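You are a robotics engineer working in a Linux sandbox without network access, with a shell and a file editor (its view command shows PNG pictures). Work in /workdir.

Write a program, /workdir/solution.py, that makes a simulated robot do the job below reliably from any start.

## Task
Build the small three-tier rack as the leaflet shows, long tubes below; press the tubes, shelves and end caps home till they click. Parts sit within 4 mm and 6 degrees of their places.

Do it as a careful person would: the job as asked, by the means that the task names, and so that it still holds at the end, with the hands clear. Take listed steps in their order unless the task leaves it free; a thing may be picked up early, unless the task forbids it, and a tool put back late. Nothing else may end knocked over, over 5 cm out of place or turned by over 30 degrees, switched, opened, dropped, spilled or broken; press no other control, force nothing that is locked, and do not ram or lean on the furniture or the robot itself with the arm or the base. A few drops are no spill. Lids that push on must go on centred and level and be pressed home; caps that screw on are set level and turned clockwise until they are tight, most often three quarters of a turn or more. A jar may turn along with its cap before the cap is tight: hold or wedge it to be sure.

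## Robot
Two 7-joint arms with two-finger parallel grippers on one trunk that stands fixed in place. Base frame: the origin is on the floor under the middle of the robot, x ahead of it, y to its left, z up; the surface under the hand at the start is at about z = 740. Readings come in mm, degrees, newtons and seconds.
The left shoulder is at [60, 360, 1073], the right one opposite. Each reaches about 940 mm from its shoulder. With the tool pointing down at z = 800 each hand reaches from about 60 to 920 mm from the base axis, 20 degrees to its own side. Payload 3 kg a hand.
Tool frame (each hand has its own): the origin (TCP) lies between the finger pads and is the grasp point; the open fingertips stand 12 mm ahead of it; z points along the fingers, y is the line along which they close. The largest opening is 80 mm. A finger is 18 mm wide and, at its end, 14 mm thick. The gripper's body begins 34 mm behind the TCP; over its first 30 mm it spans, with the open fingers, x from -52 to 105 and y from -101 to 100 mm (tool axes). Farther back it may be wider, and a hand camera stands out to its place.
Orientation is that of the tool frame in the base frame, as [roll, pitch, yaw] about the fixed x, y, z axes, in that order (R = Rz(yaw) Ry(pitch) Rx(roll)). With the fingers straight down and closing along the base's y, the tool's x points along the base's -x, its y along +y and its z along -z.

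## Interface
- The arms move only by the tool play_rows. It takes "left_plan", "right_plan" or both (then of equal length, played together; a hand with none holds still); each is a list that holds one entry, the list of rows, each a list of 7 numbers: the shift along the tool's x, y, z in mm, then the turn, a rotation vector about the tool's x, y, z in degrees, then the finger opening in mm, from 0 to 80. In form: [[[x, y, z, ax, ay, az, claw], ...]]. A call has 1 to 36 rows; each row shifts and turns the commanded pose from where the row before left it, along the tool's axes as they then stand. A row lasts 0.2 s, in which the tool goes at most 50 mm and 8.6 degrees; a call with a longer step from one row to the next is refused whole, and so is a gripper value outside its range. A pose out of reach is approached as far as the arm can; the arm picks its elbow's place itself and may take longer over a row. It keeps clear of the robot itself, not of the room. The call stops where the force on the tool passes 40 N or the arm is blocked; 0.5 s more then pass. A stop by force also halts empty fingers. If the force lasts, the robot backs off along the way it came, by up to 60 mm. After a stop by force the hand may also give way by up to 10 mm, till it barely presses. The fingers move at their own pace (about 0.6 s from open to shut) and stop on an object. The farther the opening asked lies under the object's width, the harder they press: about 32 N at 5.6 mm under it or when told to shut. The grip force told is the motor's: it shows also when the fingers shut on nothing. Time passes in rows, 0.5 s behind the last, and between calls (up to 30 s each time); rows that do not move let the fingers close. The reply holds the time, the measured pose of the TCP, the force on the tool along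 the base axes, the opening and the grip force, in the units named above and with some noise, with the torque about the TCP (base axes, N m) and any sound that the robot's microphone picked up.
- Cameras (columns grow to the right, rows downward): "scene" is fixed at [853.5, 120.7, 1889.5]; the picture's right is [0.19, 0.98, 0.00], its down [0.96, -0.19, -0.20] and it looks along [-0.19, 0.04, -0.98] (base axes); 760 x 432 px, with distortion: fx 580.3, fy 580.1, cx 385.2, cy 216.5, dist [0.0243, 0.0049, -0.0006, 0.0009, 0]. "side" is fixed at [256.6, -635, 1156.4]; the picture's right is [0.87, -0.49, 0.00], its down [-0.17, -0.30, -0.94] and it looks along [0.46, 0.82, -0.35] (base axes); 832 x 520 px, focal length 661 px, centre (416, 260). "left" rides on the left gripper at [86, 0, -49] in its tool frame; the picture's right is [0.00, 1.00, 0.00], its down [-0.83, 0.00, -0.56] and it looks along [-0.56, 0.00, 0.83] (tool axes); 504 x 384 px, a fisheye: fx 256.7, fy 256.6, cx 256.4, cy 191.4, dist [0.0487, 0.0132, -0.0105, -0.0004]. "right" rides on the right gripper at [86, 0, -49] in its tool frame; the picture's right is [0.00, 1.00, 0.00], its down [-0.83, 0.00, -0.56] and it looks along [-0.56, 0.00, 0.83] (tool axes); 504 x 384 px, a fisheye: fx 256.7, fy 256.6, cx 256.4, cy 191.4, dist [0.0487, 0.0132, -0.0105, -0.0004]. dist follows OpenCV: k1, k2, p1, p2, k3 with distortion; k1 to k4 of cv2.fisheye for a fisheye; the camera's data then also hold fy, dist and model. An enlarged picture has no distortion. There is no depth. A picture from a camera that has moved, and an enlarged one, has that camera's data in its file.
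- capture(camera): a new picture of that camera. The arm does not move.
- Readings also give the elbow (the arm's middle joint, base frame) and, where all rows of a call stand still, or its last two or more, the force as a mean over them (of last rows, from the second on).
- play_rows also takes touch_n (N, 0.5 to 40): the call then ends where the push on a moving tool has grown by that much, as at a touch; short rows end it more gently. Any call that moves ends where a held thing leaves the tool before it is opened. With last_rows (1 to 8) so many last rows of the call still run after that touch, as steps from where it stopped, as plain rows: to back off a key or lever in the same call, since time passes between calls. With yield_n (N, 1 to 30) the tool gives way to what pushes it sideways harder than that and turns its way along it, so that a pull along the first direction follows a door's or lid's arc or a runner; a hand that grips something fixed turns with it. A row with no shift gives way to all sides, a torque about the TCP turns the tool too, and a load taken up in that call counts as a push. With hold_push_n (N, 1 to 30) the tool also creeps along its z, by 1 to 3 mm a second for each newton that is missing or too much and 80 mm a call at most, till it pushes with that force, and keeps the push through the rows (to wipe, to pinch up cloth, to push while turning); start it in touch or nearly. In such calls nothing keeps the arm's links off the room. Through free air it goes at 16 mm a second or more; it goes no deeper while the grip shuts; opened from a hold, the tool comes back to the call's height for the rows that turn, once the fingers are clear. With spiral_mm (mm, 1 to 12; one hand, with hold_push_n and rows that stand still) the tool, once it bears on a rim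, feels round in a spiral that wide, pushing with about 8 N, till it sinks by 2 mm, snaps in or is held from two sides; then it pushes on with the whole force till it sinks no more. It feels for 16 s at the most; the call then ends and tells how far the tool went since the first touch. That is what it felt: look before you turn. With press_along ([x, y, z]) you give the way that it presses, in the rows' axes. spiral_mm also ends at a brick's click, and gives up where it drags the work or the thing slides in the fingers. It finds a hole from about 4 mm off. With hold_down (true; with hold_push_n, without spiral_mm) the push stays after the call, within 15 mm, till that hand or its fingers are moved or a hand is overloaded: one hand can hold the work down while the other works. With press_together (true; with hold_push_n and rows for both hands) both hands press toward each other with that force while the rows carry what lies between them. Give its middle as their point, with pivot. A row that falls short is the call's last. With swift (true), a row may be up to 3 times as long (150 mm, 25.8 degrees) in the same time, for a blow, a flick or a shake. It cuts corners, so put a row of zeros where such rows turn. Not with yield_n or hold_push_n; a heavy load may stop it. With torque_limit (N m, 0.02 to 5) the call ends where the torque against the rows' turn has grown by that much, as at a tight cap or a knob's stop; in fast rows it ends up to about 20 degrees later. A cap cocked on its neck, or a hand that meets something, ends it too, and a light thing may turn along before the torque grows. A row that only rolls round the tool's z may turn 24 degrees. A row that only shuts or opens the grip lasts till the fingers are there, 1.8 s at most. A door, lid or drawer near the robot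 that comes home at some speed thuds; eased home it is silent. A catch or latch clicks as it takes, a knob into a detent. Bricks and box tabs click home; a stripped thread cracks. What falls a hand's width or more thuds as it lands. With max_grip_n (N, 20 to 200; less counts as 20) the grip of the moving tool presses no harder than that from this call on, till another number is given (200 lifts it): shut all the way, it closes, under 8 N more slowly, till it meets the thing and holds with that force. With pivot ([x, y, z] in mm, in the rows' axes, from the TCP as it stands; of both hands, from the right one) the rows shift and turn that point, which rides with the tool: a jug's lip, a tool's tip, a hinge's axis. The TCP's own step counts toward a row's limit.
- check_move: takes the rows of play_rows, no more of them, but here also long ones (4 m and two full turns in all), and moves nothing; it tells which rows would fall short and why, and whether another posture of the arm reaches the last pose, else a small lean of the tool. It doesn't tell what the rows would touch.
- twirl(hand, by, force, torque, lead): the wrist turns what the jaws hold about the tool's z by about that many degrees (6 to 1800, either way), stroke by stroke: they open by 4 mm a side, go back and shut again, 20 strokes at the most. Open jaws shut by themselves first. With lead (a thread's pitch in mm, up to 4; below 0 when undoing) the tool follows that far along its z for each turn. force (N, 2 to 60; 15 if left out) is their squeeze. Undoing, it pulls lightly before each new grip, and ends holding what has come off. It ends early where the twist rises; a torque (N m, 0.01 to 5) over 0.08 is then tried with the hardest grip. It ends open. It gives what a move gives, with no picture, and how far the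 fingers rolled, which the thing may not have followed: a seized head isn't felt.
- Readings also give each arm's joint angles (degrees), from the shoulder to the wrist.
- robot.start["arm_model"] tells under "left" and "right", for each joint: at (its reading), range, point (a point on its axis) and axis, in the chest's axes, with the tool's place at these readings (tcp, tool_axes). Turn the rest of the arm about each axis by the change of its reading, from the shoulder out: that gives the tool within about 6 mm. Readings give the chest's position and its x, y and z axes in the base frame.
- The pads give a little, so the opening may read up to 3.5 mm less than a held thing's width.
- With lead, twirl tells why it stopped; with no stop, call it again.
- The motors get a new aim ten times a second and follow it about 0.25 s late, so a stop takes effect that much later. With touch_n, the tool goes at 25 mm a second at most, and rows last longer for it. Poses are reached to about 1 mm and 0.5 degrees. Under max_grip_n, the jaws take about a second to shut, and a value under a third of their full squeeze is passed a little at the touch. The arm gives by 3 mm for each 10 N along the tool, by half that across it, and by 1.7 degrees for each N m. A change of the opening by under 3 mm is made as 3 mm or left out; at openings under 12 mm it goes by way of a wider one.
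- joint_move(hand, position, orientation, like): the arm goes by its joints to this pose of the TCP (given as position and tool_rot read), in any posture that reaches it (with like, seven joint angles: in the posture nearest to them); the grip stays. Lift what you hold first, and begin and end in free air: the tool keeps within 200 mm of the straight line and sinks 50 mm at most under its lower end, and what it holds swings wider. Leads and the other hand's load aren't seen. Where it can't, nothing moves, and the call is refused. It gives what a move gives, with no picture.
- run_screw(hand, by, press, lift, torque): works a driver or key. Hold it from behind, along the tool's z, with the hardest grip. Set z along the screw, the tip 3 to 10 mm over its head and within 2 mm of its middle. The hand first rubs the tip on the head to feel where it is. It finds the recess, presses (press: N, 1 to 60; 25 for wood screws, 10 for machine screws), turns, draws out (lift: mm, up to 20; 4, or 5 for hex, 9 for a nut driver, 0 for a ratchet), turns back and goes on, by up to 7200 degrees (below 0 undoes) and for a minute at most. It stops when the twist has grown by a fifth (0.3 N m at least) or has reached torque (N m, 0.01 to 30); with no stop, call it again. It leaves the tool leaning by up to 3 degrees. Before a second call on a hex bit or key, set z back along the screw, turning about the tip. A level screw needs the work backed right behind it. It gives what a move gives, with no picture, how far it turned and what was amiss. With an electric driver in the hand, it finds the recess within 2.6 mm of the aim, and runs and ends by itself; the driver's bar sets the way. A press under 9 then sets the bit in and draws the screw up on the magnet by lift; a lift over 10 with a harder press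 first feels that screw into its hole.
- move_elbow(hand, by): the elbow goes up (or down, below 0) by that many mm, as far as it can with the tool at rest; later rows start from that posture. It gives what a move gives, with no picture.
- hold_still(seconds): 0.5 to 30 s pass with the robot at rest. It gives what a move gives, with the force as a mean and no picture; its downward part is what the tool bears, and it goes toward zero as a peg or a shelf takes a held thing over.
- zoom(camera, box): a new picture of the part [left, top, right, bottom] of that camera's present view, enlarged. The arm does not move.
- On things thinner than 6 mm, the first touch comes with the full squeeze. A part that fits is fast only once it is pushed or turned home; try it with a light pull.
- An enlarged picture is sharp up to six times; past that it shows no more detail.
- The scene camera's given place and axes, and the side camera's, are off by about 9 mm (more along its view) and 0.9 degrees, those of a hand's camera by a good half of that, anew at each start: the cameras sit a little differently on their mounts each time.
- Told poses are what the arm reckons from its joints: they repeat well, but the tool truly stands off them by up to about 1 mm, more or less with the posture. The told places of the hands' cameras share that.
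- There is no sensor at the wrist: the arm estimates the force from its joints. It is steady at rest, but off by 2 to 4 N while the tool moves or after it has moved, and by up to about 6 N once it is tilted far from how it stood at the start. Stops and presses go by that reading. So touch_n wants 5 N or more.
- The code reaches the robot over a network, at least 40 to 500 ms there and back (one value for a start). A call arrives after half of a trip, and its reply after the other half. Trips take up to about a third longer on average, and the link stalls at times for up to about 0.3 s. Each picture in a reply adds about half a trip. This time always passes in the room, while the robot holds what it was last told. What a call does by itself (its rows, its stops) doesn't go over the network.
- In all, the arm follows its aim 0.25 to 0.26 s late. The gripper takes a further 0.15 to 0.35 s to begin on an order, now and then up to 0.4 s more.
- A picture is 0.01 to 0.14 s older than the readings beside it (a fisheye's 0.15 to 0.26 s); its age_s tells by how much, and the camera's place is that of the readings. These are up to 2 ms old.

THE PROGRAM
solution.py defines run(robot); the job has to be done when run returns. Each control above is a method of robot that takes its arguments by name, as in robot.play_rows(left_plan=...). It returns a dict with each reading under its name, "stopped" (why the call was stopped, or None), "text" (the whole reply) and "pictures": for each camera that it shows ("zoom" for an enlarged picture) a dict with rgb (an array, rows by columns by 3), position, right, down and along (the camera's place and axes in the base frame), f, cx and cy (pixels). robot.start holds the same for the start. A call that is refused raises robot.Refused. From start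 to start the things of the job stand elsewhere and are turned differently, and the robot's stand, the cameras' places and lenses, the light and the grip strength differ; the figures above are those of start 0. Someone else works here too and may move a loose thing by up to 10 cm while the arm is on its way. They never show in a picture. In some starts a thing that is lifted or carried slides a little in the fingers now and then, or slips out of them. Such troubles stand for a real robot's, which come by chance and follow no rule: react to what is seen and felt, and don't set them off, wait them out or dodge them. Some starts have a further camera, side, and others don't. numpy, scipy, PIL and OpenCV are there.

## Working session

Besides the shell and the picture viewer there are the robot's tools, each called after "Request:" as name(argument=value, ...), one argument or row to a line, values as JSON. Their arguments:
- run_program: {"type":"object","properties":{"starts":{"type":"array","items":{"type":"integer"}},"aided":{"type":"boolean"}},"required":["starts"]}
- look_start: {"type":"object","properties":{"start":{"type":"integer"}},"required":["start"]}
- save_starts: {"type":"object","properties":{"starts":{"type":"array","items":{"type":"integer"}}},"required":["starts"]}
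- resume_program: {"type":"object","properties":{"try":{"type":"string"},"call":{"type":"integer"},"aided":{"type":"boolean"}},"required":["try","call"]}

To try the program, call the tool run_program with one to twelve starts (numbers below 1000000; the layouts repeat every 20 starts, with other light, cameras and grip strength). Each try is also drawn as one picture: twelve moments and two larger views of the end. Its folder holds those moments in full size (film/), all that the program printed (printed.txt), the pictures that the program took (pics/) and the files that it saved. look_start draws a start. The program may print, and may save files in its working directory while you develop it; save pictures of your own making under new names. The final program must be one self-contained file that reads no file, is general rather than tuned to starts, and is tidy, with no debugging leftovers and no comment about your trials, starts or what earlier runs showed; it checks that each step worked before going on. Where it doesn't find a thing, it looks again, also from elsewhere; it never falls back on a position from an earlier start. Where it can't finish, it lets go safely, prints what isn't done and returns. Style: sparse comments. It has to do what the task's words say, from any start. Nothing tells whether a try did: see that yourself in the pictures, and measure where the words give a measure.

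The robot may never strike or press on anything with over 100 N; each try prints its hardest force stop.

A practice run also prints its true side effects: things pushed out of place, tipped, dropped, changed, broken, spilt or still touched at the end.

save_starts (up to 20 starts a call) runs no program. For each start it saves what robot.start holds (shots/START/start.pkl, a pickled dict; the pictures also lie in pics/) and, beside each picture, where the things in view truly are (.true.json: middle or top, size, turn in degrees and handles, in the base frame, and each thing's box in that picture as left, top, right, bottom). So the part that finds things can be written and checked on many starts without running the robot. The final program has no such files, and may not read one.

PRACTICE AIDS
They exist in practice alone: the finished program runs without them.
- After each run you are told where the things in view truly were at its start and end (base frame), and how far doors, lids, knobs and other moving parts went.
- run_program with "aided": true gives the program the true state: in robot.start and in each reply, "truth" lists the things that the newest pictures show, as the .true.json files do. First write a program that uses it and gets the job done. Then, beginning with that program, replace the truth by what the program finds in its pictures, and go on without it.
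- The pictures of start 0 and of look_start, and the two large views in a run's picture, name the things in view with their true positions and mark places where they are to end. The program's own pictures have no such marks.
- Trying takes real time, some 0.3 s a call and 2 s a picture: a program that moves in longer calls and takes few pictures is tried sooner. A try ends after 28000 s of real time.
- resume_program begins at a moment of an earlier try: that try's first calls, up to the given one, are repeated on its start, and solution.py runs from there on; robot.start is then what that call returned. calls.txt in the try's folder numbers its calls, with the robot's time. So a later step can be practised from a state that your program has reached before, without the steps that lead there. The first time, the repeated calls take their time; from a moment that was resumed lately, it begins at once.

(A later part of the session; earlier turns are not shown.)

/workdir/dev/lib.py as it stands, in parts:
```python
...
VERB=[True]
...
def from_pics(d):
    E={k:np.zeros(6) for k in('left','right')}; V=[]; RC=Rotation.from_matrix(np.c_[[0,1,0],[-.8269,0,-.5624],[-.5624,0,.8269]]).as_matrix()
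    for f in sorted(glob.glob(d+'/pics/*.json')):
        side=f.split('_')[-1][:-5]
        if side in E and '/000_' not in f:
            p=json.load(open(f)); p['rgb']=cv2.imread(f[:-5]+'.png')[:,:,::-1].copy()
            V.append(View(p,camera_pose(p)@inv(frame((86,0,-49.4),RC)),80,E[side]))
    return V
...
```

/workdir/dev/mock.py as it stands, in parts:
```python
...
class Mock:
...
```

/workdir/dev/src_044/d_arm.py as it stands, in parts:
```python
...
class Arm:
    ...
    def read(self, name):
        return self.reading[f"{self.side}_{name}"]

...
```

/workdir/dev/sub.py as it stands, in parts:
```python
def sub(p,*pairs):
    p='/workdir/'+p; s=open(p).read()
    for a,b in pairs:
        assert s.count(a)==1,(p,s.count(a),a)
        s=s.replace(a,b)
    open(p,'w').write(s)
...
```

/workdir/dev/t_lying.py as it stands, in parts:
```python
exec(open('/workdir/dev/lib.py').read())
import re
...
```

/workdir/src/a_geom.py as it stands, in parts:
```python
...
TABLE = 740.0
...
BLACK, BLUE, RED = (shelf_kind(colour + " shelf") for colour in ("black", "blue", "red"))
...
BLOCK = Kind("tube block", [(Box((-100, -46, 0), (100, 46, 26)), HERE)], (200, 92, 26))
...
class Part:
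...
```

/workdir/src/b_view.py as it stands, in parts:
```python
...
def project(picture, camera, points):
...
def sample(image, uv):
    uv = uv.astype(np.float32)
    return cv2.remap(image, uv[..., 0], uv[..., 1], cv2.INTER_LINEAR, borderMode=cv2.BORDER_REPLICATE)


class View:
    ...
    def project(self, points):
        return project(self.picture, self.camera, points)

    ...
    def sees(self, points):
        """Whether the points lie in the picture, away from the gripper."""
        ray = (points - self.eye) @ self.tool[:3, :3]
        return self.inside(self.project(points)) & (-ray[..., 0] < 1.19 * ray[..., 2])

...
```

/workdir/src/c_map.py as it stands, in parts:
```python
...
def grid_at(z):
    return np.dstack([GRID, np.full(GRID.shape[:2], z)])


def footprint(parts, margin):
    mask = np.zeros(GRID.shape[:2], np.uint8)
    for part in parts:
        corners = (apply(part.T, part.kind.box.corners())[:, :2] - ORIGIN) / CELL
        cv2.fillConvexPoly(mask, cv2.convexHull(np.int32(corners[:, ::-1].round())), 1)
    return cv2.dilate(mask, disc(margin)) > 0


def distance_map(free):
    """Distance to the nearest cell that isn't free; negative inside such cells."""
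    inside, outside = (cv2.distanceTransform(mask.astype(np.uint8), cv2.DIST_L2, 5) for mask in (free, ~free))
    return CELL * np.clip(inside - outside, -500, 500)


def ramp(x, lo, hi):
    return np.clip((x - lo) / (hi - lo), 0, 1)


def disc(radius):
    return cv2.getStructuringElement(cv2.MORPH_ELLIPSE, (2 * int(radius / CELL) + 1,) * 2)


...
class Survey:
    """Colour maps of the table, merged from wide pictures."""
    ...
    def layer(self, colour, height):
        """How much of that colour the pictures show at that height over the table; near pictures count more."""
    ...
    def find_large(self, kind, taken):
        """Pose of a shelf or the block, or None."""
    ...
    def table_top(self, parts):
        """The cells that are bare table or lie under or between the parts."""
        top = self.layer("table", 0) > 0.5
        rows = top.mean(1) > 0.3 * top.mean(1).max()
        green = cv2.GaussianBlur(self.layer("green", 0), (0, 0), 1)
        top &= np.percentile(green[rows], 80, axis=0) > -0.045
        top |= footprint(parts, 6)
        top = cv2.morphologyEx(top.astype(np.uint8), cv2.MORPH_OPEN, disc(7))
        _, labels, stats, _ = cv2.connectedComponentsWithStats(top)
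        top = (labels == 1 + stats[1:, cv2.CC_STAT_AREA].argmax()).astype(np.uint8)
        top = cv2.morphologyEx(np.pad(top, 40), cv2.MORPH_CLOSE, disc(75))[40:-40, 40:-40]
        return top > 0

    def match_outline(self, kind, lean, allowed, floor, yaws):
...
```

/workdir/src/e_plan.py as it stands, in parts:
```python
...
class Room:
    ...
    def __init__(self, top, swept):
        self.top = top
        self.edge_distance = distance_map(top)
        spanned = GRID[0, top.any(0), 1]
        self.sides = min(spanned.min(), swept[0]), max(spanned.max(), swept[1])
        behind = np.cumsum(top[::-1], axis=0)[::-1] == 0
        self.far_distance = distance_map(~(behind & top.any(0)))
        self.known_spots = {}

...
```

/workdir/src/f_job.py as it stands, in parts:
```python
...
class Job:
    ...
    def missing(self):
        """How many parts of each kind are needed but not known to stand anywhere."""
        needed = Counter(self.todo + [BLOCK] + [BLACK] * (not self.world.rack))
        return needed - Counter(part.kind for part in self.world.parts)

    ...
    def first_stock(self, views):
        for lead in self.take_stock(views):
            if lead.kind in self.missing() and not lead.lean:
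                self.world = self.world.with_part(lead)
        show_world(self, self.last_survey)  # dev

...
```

```bash
cd /workdir; cat > dev/t_room.py <<'E'
exec(open('/workdir/dev/lib.py').read()); VERB[0]=False
from multiprocessing import Pool
def one(d):
    V=from_pics(d)[:8]; S=Survey(V); parts=[]
    for kind in (RED,BLUE,BLOCK,BLACK):
        T=S.find_large(kind,footprint(parts,40))
        if T is not None: parts.append(Part(kind,T))
    top=S.table_top(parts)
    pts=grid_at(TABLE); tot=0; W=0
    for v in V:
        w=(v.sees(pts)*(400/norm(pts-v.eye,axis=2))**6)[...,None]; tot=tot+sample(v.image,v.project(pts))*w; W=W+w
    im=np.uint8(np.clip(tot/(W+1e-9),0,255))[:,:,::-1].copy()
    c,_=cv2.findContours(top.astype(np.uint8),cv2.RETR_LIST,cv2.CHAIN_APPROX_NONE); cv2.drawContours(im,c,-1,(255,0,255),1)
    im=np.ascontiguousarray(im[::-1,::-1][:,20:-60]); cv2.putText(im,d[-3:],(5,20),0,.6,(0,255,255),2); return im
ims=Pool(2).map(one,sorted(glob.glob('/workdir/runs/04[789]_*')),1)
cv2.imwrite('/tmp/t.png',np.vstack([np.hstack(ims[i:i+4]) for i in range(0,20,4)]))
E
OMP_NUM_THREADS=1 python3 dev/t_room.py
```

```text
(no output)
```

View /tmp/t.png

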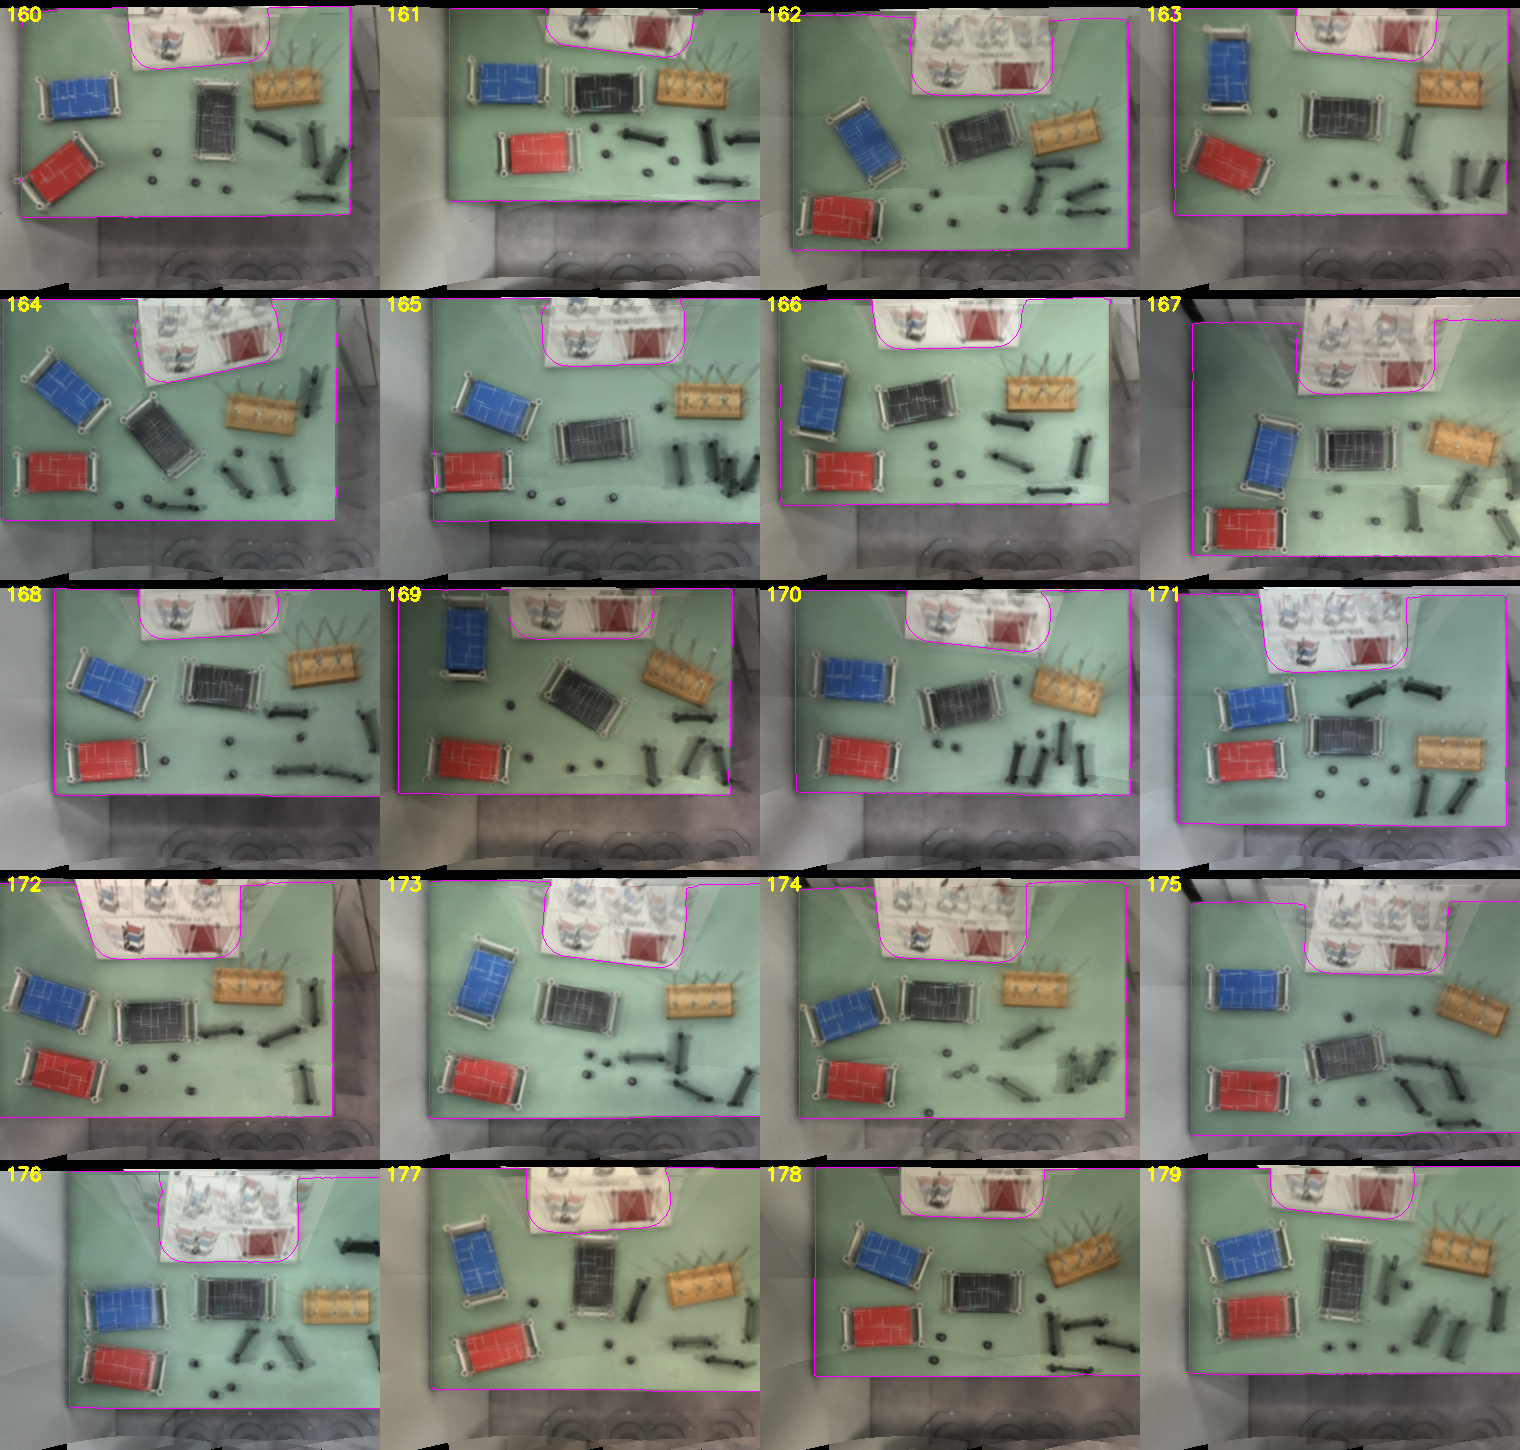

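```bash
cd /workdir; cp -r src dev/src_049; cat dev/sub.py; grep -n "log(" src/e_plan.py src/f_job.py | head -60; grep -n "Room(" -r src dev/*.py | head -20
```

```text
def sub(p,*pairs):
    p='/workdir/'+p; s=open(p).read()
    for a,b in pairs:
        assert s.count(a)==1,(p,s.count(a),a)
        s=s.replace(a,b)
    open(p,'w').write(s)
def cut(p,a,b,new):
    p='/workdir/'+p; s=open(p).read(); assert s.count(a)==1,(a,s.count(a)); i=s.index(a); j=s.index(b,i+1) if b else len(s); open(p,'w').write(s[:i]+new+s[j:])
src/e_plan.py:531:            log('site', poses[k, :2, 3], yaw_of(poses[k]), cost[k], *outcome)
src/f_job.py:147:        log('close', arm.side, cost)
src/f_job.py:167:        log('INSPECT', kind.name, quality, part.xy, part.lean, yaw_of(part.T), versus(kind, part.T))
src/f_job.py:190:            log('mount', arm.side, arm.error, T[:3, 3], yaw_of(T), quality)
src/f_job.py:219:        log('rack', quality, T[:3, 3], yaw_of(T), T[:3, 3] - rack.deck.T[:3, 3])
src/f_job.py:230:        log('seen', kind.name, quality, T[:3, 3], yaw_of(T), T[:3, 3] - part.T[:3, 3], versus(kind, T))
src/f_job.py:239:        log('held', kind.name, quality, untwist(T @ inv(arm.taken)))
src/f_job.py:244:        log('   true', versus(kind, view.tool @ T, view.tool))
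src/f_job.py:250:        log('PICK', name, arm.side, part.xy, move.cost, yaw_of(move.grasp), 180 - lean_of(move.grasp), 'SLEEVE' * (grip is BY_SLEEVE), 'ASIDE' * (move.seat is None))
src/f_job.py:263:            log('met something', aside, arm.pose[2, 3] - grasp[2, 3])
src/f_job.py:267:        log('gripped', arm.read('grip_width'), arm.pose[2, 3] - grasp[2, 3])
src/f_job.py:311:            log('handover', taker.read('grip_width'), taker.read('force'), untwist(inv(taking) @ taker.pose), untwist(inv(giving) @ giver.pose), str(giver.read('joint angles')), str(taker.read('joint angles')))
src/f_job.py:350:            log('align', off)
src/f_job.py:366:            log('short', short, arm.read('force'), arm.read('wrist_torque'))
src/f_job.py:388:            log('press', arm.clicked, touched, arm.read('force'))
src/f_job.py:398:        log('DONE', kind.name, len(self.todo))
src/f_job.py:403:        log('level', lean_of(held), held[2, 3] - (self.world.rack.deck.T @ seat)[2, 3])
src/f_job.py:421:            log('down1', quality, seen[2, 3] - T[2, 3])
src/f_job.py:427:        log('down', quality, height, versus(kind, seen))
src/f_job.py:458:            log('pressed', arm.clicked, arm.pose[2, 3] - tool[2, 3], arm.read('force'))
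src/f_job.py:486:                log('TROUBLE', str(trouble))
src/f_job.py:537:                log('TROUBLE', str(trouble))
src/f_job.py:67:        room = self.world.room if rack else Room(survey.table_top(parts), (-540, 540))
dev/final_039.py:1473:        room = self.world.room if rack else Room(survey.table_top(parts), (-540, 540))
dev/final_047.py:1574:        room = self.world.room if rack else Room(survey.table_top(parts), (-540, 540))
dev/mock.py:36:    return World(Room(top,(-540,540)),[Part(KINDS[n],P) for n,P in parts])
dev/t_blue.py:4:room=Room(top,(-540,540)); job=Job(Mock())
dev/t_upright.py:9:    job=Job.__new__(Job); job.world=World(Room(top,(-540,540)),[Part(BLOCK,[P for n,P in parts if n=='tube block'][0])],rack)
```

```bash
cd /workdir; cat src/z_dev.py
```

```text
import pickle, time, sys, os
np.set_printoptions(precision=2, suppress=True, linewidth=200)
LOG = open('log.txt', 'w')
T0, COUNT, CLOCK, TRUTH = time.time(), [0], [0], {}
def log(*a): print(f'[{CLOCK[0]:.0f}|{time.time()-T0:.0f}]', *[x if isinstance(x, (str, bool)) else np.round(x, 2) for x in a], flush=True, file=LOG)
def trace(arm, goal, options):
    r = arm.reading; CLOCK[0] = r['time_s']; e = untwist(inv(goal) @ arm.pose)
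    extra = {k: v for k, v in r.items() if not k.startswith(('left', 'right', 'chest')) and k not in ('text', 'pictures', 'time_s', 'stopped', 'truth') and not k.startswith(('hardest', 'stops so'))}
    q = arm.read('joint angles')
    if extra or r['stopped'] or norm(e[:3]) > 2.5 or norm(e[3:]) > 1 or abs(q[4]) > 45:
        log('   ..', arm.side, arm.pose[:3, 3], e, arm.read('force'), arm.read('grip_width'), (r['stopped'] or '')[:90], str(extra or '')[:200], str(q) if abs(q[4]) > 45 else '')
def show(view, tag, quality, *items):
    COUNT[0] += 1; im = np.ascontiguousarray(view.picture['rgb'][:, :, ::-1])
    for model, T in items:
        P, _ = view.outline(model, T)
        for u in view.project(apply(T, P)): cv2.circle(im, (int(u[0] * 16), int(u[1] * 16)), 12, (0, 255, 255), -1, cv2.LINE_AA, 4)
    cv2.putText(im, f'{quality:.2f}', (4, im.shape[0] - 8), 0, .6, (255, 0, 255), 2)
    cv2.imwrite(f'o{COUNT[0]:03d}_{tag}.jpg', im); log('   pic', f'o{COUNT[0]:03d}_{tag}')
    if SAVE: pickle.dump((view.picture, view.tool, view.error.copy(), view.fingers[0][0].lo[1], [T for _, T in items]), open(f'o{COUNT[0]:03d}_{tag}.pkl', 'wb'))
def map_picture(S, room):
    im = np.dstack([S.layer('dark', 26), S.layer('table', 0) * .4 + room.top * .3, S.layer('wood', 24) * .5 + S.layer('red', 24)]) * 255; return np.ascontiguousarray(im.clip(0, 255).astype(np.uint8))
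def show_world(job, im):
    w = job.world; COUNT[0] += 1; im = im.copy()
    for p in w.parts + ([w.rack.deck] if w.rack else []):
        c = (apply(p.T, p.kind.box.corners()[[0, 2, 6, 4]])[:, :2] - ORIGIN) / CELL; cv2.polylines(im, [np.int32(c[:, ::-1].round())], True, (255, 255, 255), 1)
    cv2.imwrite(f'o{COUNT[0]:03d}_map.png', im[::-1, ::-1])
    log('WORLD', f'o{COUNT[0]:03d}', str([(p.kind.name[:5], *np.round(p.xy).astype(int).tolist()) for p in w.parts]))
def keep_views(job, views):
    pickle.dump(([(v.picture, v.tool, 0 if v.error is job.arms[0].error else 1) for v in views], [a.error for a in job.arms], TRUTH), open(f'survey{COUNT[0]:03d}.pkl', 'wb'))
def checkpoint(job, views):
    w = job.world; pickle.dump((w.room.top, [(p.kind.name, p.T) for p in w.parts], TRUTH), open('world.pkl', 'wb'))
    if STOP == 'survey': raise Trouble('checkpoint')
def versus(kind, T, tool=None):
    c = apply(T, [0, 0, kind.height / 2]); ts = [t for t in LAST if all(w in t['name'] for w in kind.name.split())]
    if not ts: return '-'
    t = min(ts, key=lambda t: norm(t['centre'] - c)); d = t['centre'] - c
    if norm(d) > 120: return '-'
    if tool is not None: d = d @ tool[:3, :3]
    return f"T{np.round(d, 1)} tilt {t['tilt']}/{lean_of(T):.1f} dyaw {wrap(t['yaw'] - yaw_of(T), 180):.0f}"
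class Spy:
    def __init__(s, r): s.r = r
    def __getattr__(s, k):
        f = getattr(s.r, k)
        if not callable(f) or k == 'Refused': return f
        def g(**a):
            r = f(**a)
            if k in ('capture', 'zoom'):
                for t in r.get('truth') or []: TRUTH[(t['name'], tuple(t['centre']))] = t
                LAST[:] = r.get('truth') or []
            return r
        return g
LAST = []
_run = run
def run(robot):
    try: _run(Spy(robot))
    except Exception:
        import traceback; traceback.print_exc(file=LOG); LOG.flush(); print('CRASH', traceback.format_exc().splitlines()[-1])
    import resource; log('MEM', resource.getrusage(resource.RUSAGE_SELF).ru_maxrss // 1024, time.process_time())

# practice harness: lets go of a load on purpose to exercise the recovery
def harness():
    rng = np.random.default_rng(); left = [4]
    chance = {CAP: .3, PANEL: .3, LONG: .06, SHORT: .06, BLACK: .2, BLUE: .2, RED: .2}
    _pick, _play = Job.pick, Arm.play
    def pick(self, move):
        move.arm.fuse = None
        if left[0] and move.grip not in TOPPLED.values() and rng.random() < chance[move.part.kind]:
            move.arm.fuse = int(rng.integers(2, 22))
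        _pick(self, move)
    def play(self, poses, **options):
        if self.load and getattr(self, 'fuse', None) is not None and 'touch_n' not in options:
            if len(poses) <= self.fuse: self.fuse -= len(poses)
            else:
                k, self.fuse = self.fuse, None; left[0] -= 1; batch = poses[:k + 3]
                rows = [[*map(float, untwist(inv(a) @ b)), 0.0 if i < k else float(self.grip.widths[1] + 6)] for i, (a, b) in enumerate(zip([self.pose] + batch, batch))]
                self.robot.play_rows(**{self.side + '_plan': [rows]})
                self.reading = self.robot.hold_still(seconds=.5)
                log('DROP', self.load.kind.name, self.pose[:3, 3]); self.pushing_at = None
                return _play(self, [self.pose])
        return _play(self, poses, **options)
    Job.pick, Arm.play = pick, play

def decker():
    rng = np.random.default_rng(); _insert, _step = Job.insert, Job.step
    plan = {int(rng.choice([18, 17, 16, 15])): rng.choice(['deck', 'deck', 'block']), int(rng.choice([11, 10, 9, 8])): rng.choice(['deck', 'deck', 'block'])}
    if rng.random() < .7: plan[int(rng.choice([14, 13]))] = 'deck'
    def insert(self, arm, seat):
        where = plan.pop(len(self.todo), None)
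        if where:
            w = self.world; deck, block = w.rack.deck.T, w.of(BLOCK)[0].T
            T = deck @ flat(rng.uniform(-50, 50), rng.uniform(-25, 25), 24) if where == 'deck' else block @ flat(rng.uniform(-70, 70), 0, 26) if where == 'block' else flat(*(deck[:2, 3] * .45 + block[:2, 3] * .55), TABLE)
            held = arm.pose @ arm.load.T
            self.travel(arm, frame(T[:3, 3] + [0, 0, 110 if arm.load.kind is PANEL else rng.uniform(25, 60) + 50 * (where == 'block')] - held[:3, 3]) @ arm.pose)
            log('DROP', arm.load.kind.name, str(where), T[:3, 3])
            if rng.random() < .5 and where == 'deck': arm.follow([arm.pose @ twist([0, 0, 0, 12, 0, 0] if arm.load.kind is PANEL else [0, 0, 0, 0, -14, 0])], rest=1); log('tilted')
            arm.robot.play_rows(**{arm.side + '_plan': [[[0., 0, 0, 0, 0, 0, 26.]] * 3]}); arm.robot.hold_still(seconds=1.)
            arm.lift(40)
        return _insert(self, arm, seat)
    def step(self):
        if len(self.todo) <= 7: self.todo = []; return
        return _step(self)
    Job.insert, Job.step = insert, step

def shifter():
    _step, at = Job.step, [[14, 13], [7, 6], [4, 3, 2]]
    rng = np.random.default_rng(); at = [int(rng.choice(a)) for a in at]
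    def step(self):
        if len(self.todo) in at and not self.to_press:
            at.remove(len(self.todo)); self.just_surveyed = True; log('SHIFT', len(self.todo)); return self.shift_rack()
        return _step(self)
    Job.step = step

def righter():
    toppler({PANEL: 1, LONG: 1}, True)
    _step, first = Job.step, [1]
    def step(self):
        if first and self.world.rack:
            first.pop(); moves = []
            for cap in self.world.of(CAP):
                fake = Part(CAP, cap.T @ resting(CAP, 180))
                moves.append((self.planner.pass_on(self.world.without(cap).with_part(fake), fake, self.world.rack.deck), cap, fake))
            move, cap, fake = min(moves, key=lambda m: m[0].cost)
            self.world = self.world.without(cap).with_part(fake)
            _find, _meas = Job.find_part, Job.measure_load
            def find(s, arm, part): _find(s, arm, cap); part.T = flat(*cap.xy, TABLE, yaw_of(part.T)) @ resting(CAP, 180)
            Job.find_part, Job.measure_load = find, lambda *a: None
            try: self.pick(move); move = self.hand_over(move); n = len(self.world.parts); self.set_down(move.arm, move.goal)
            finally: Job.find_part, Job.measure_load = _find, _meas
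            log('DROP upturned cap'); cap = self.world.parts[-1]; self.world = self.world.without(cap); self.world = self.world.with_part(self.inspect(cap)[0]); return
        if len(self.todo) <= 12: self.todo = []; return
        return _step(self)
    Job.step = step

def toppler(chance={CAP: .2, PANEL: .4, LONG: .04, SHORT: .04}, once=False):
    rng = np.random.default_rng(); left = [2]
    _pick, _play = Job.pick, Arm.play
    def pick(self, move):
        move.arm.fuse = None
        if left[0] and move.grip in GRIPS.values() and rng.random() < chance.get(move.part.kind, 0):
            move.arm.fuse = int(rng.integers(7, 16))
        _pick(self, move)
    def play(self, poses, **options):
        if self.load and getattr(self, 'fuse', None) is not None and 'touch_n' not in options:
            if len(poses) <= self.fuse: self.fuse -= len(poses)
            else:
                k, self.fuse = self.fuse, None; left[0] -= 1; kind = self.load.kind
                if once: chance[kind] = 0
                if k: _play(self, poses[:k])
                side = rng.choice([-1, 1]); turn = [7 * side, 0, 0] if kind is PANEL else [0, -8, 0]; n = 4 if kind in (PANEL, LONG, SHORT) else 6
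                up = list(-self.pose[2, :3] * -25); go = lambda rows: self.robot.play_rows(**{self.side + '_plan': [[[float(v) for v in r] for r in rows]]})
                w = self.grip.widths[1] + 14
                go([[0, 0, 0, *turn, 0]] * n); go([[0] * 6 + [w]] * 4)
                go([[0, 0, 0, *-np.array(turn), w]] * n); go([[0] * 7])
                self.reading = self.robot.hold_still(seconds=.5)
                log('DROP', kind.name, self.pose[:3, 3]); self.pushing_at = None
                return _play(self, [self.pose])
        return _play(self, poses, **options)
    Job.pick, Arm.play = pick, play
```

```bash
cd /workdir; cat > /tmp/e.py <<'E'
exec(open('/workdir/dev/sub.py').read())
sub('src/c_map.py',
('''def ramp(x, lo, hi):''','''def opened(mask, kernel):
    return cv2.morphologyEx(np.uint8(mask), cv2.MORPH_OPEN, kernel)


def far_distance(top):
    """Distance to what lies behind the table top."""
    behind = np.cumsum(top[::-1], axis=0)[::-1] == 0
    return distance_map(opened(behind & top.any(0), np.ones((1, 9))) == 0)


def ramp(x, lo, hi):'''),
('''        """The cells that are bare table or lie under or between the parts."""''',
 '''        """The cells that are bare table or lie under or between the parts, up to the leaflet's foot and corners."""'''),
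('''        top |= footprint(parts, 6)
        top = cv2.morphologyEx(top.astype(np.uint8), cv2.MORPH_OPEN, disc(7))
        _, labels, stats, _ = cv2.connectedComponentsWithStats(top)
''','''        _, labels, stats, _ = cv2.connectedComponentsWithStats(opened(top | footprint(parts, 6), disc(7)))
'''),
('''disc(75))[40:-40, 40:-40]
        return top > 0
''','''disc(75))[40:-40, 40:-40] > 0
        paper = (self.layer("other", 0) - self.layer("dark", 0) > 0.5) & ~footprint(parts, 12)
        corners = opened(paper, disc(7)) & top & (far_distance(top) < 60)
        return top & (np.cumsum(corners, axis=0) == 0)
'''))
sub('src/e_plan.py',
('''        self.edge_distance = distance_map(top)
''','''        self.edge_distance, self.far_distance = distance_map(top), far_distance(top)
'''),
('''        behind = np.cumsum(top[::-1], axis=0)[::-1] == 0
        self.far_distance = distance_map(~(behind & top.any(0)))
''',''))
E
python3 /tmp/e.py; sed -i 's/c,_=cv2.findContours(top.astype(np.uint8),cv2.RETR_LIST,cv2.CHAIN_APPROX_NONE); cv2.drawContours(im,c,-1,(255,0,255),1)/c,_=cv2.findContours(top.astype(np.uint8),cv2.RETR_LIST,cv2.CHAIN_APPROX_NONE); cv2.drawContours(im,c,-1,(255,0,255),1); c,_=cv2.findContours(np.uint8(far_distance(top)<0),cv2.RETR_LIST,cv2.CHAIN_APPROX_NONE); cv2.drawContours(im,c,-1,(255,0,0),1)/; s/\[:,20:-60\]/[:,30:-50]/' dev/t_room.py; OMP_NUM_THREADS=1 python3 dev/t_room.py
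```

```text
(no output)
```

View /tmp/t.png

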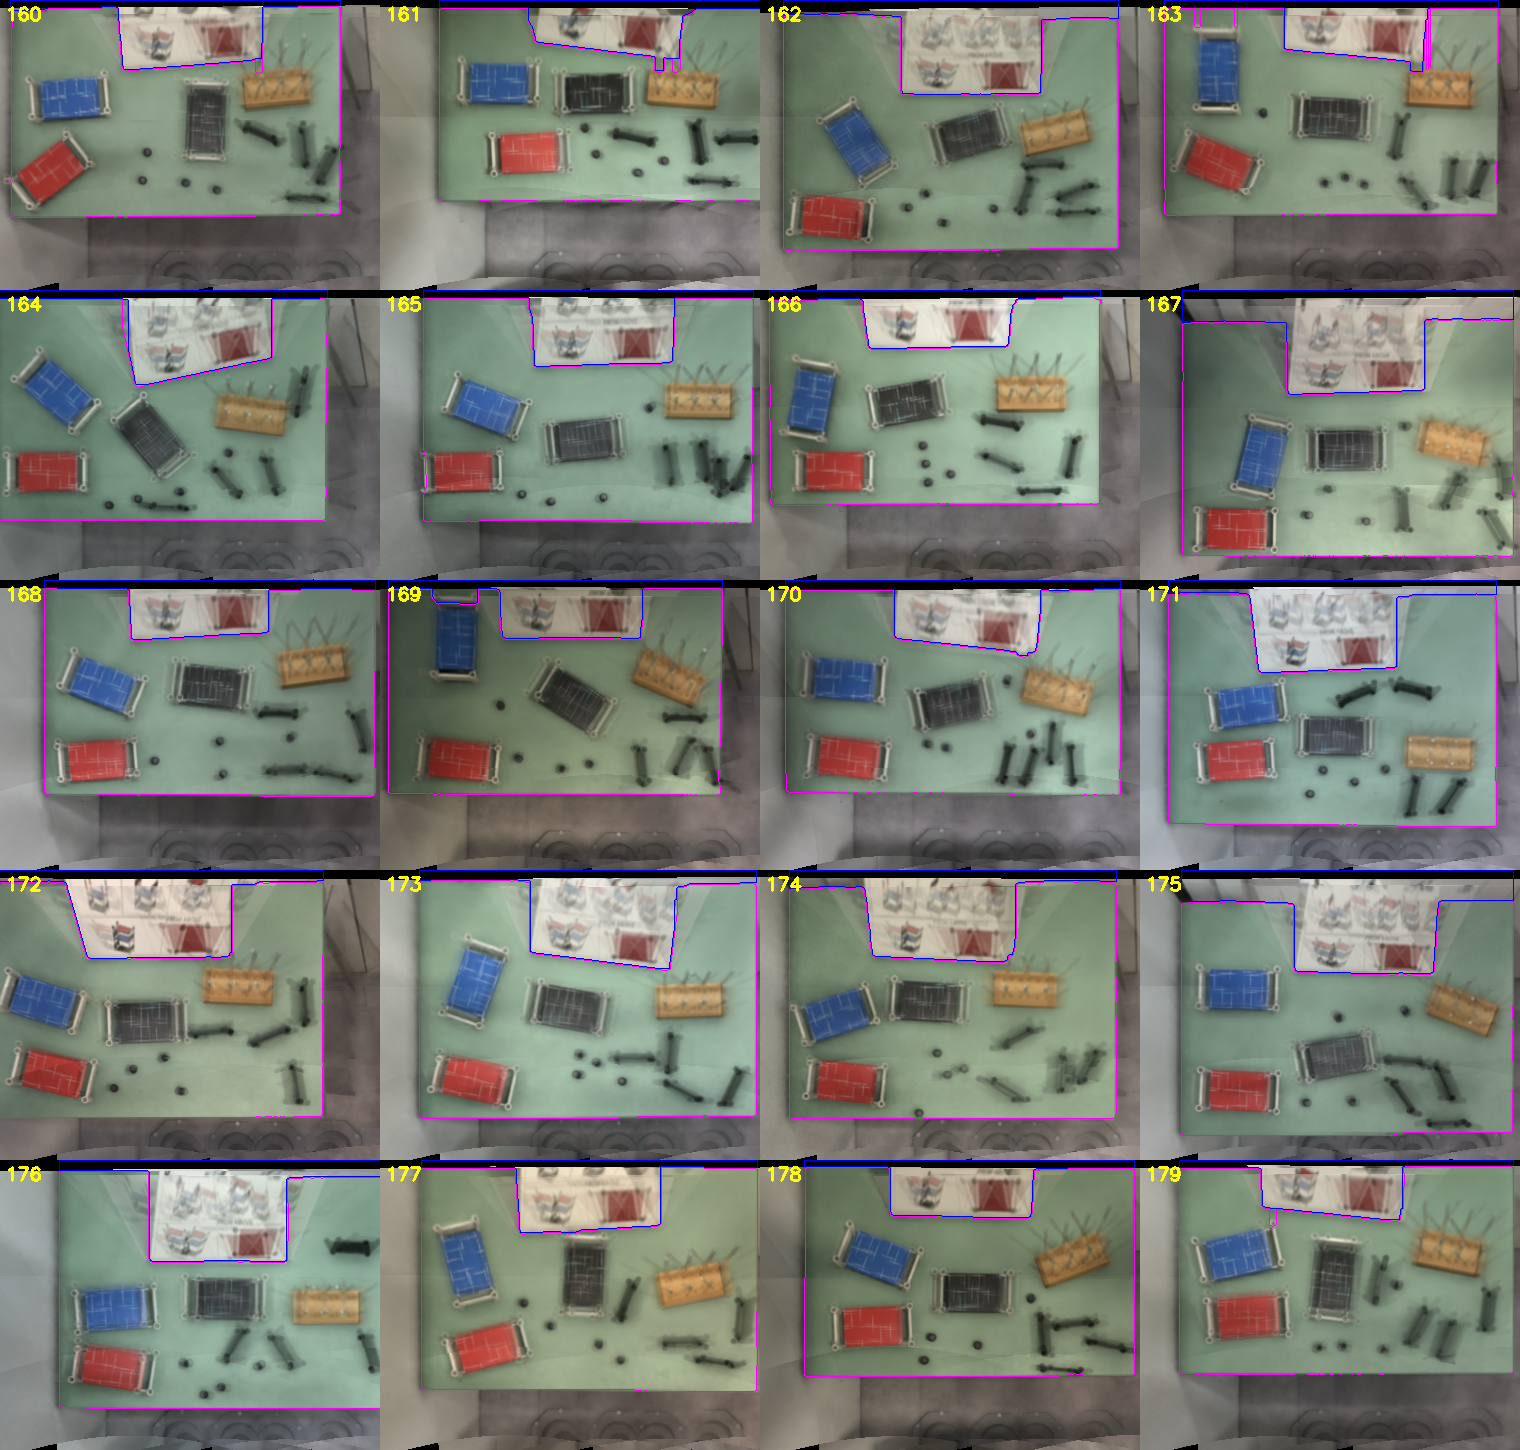

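```bash
cd /workdir; cat > /tmp/e.py <<'E'
exec(open('/workdir/dev/sub.py').read())
sub('src/c_map.py',('''corners = opened(paper, disc(7)) & top''','''corners = opened(paper, np.ones((11, 11))) & top'''))
E
python3 /tmp/e.py; OMP_NUM_THREADS=1 python3 dev/t_room.py; grep -n "def clearances" -A75 src/e_plan.py | grep -n "log\|dev"; cat > dev/mk_worlds.py <<'E'
# worlds for the mock from the first wide pictures of unaided runs
exec(open('/workdir/dev/mock.py').read().split("class Dummy")[0]); VERB[0]=False
from multiprocessing import Pool
def one(d):
    job=Job(Mock()); job.first_stock(from_pics(d)[:8]); w=job.world
    out='/workdir/dev/worlds/'+d[-3:]; os.makedirs(out,exist_ok=True)
    pickle.dump((w.room.top,[(p.kind.name,p.T) for p in w.parts],{}),open(out+'/world.pkl','wb')); print(d[-3:],dict((k.name,n) for k,n in job.missing().items()),flush=True)
Pool(2).map(one,sorted(glob.glob('/workdir/runs/04[789]_*')),1)
E
OMP_NUM_THREADS=1 python3 dev/mk_worlds.py | tr '\n' ' '
```

```text
160 {} 161 {} 162 {} 163 {} 164 {} 165 {} 166 {} 167 {} 168 {} 169 {} 170 {} 171 {} 172 {} 173 {} 174 {} 175 {} 176 {} 177 {} 178 {} 179 {} 
```

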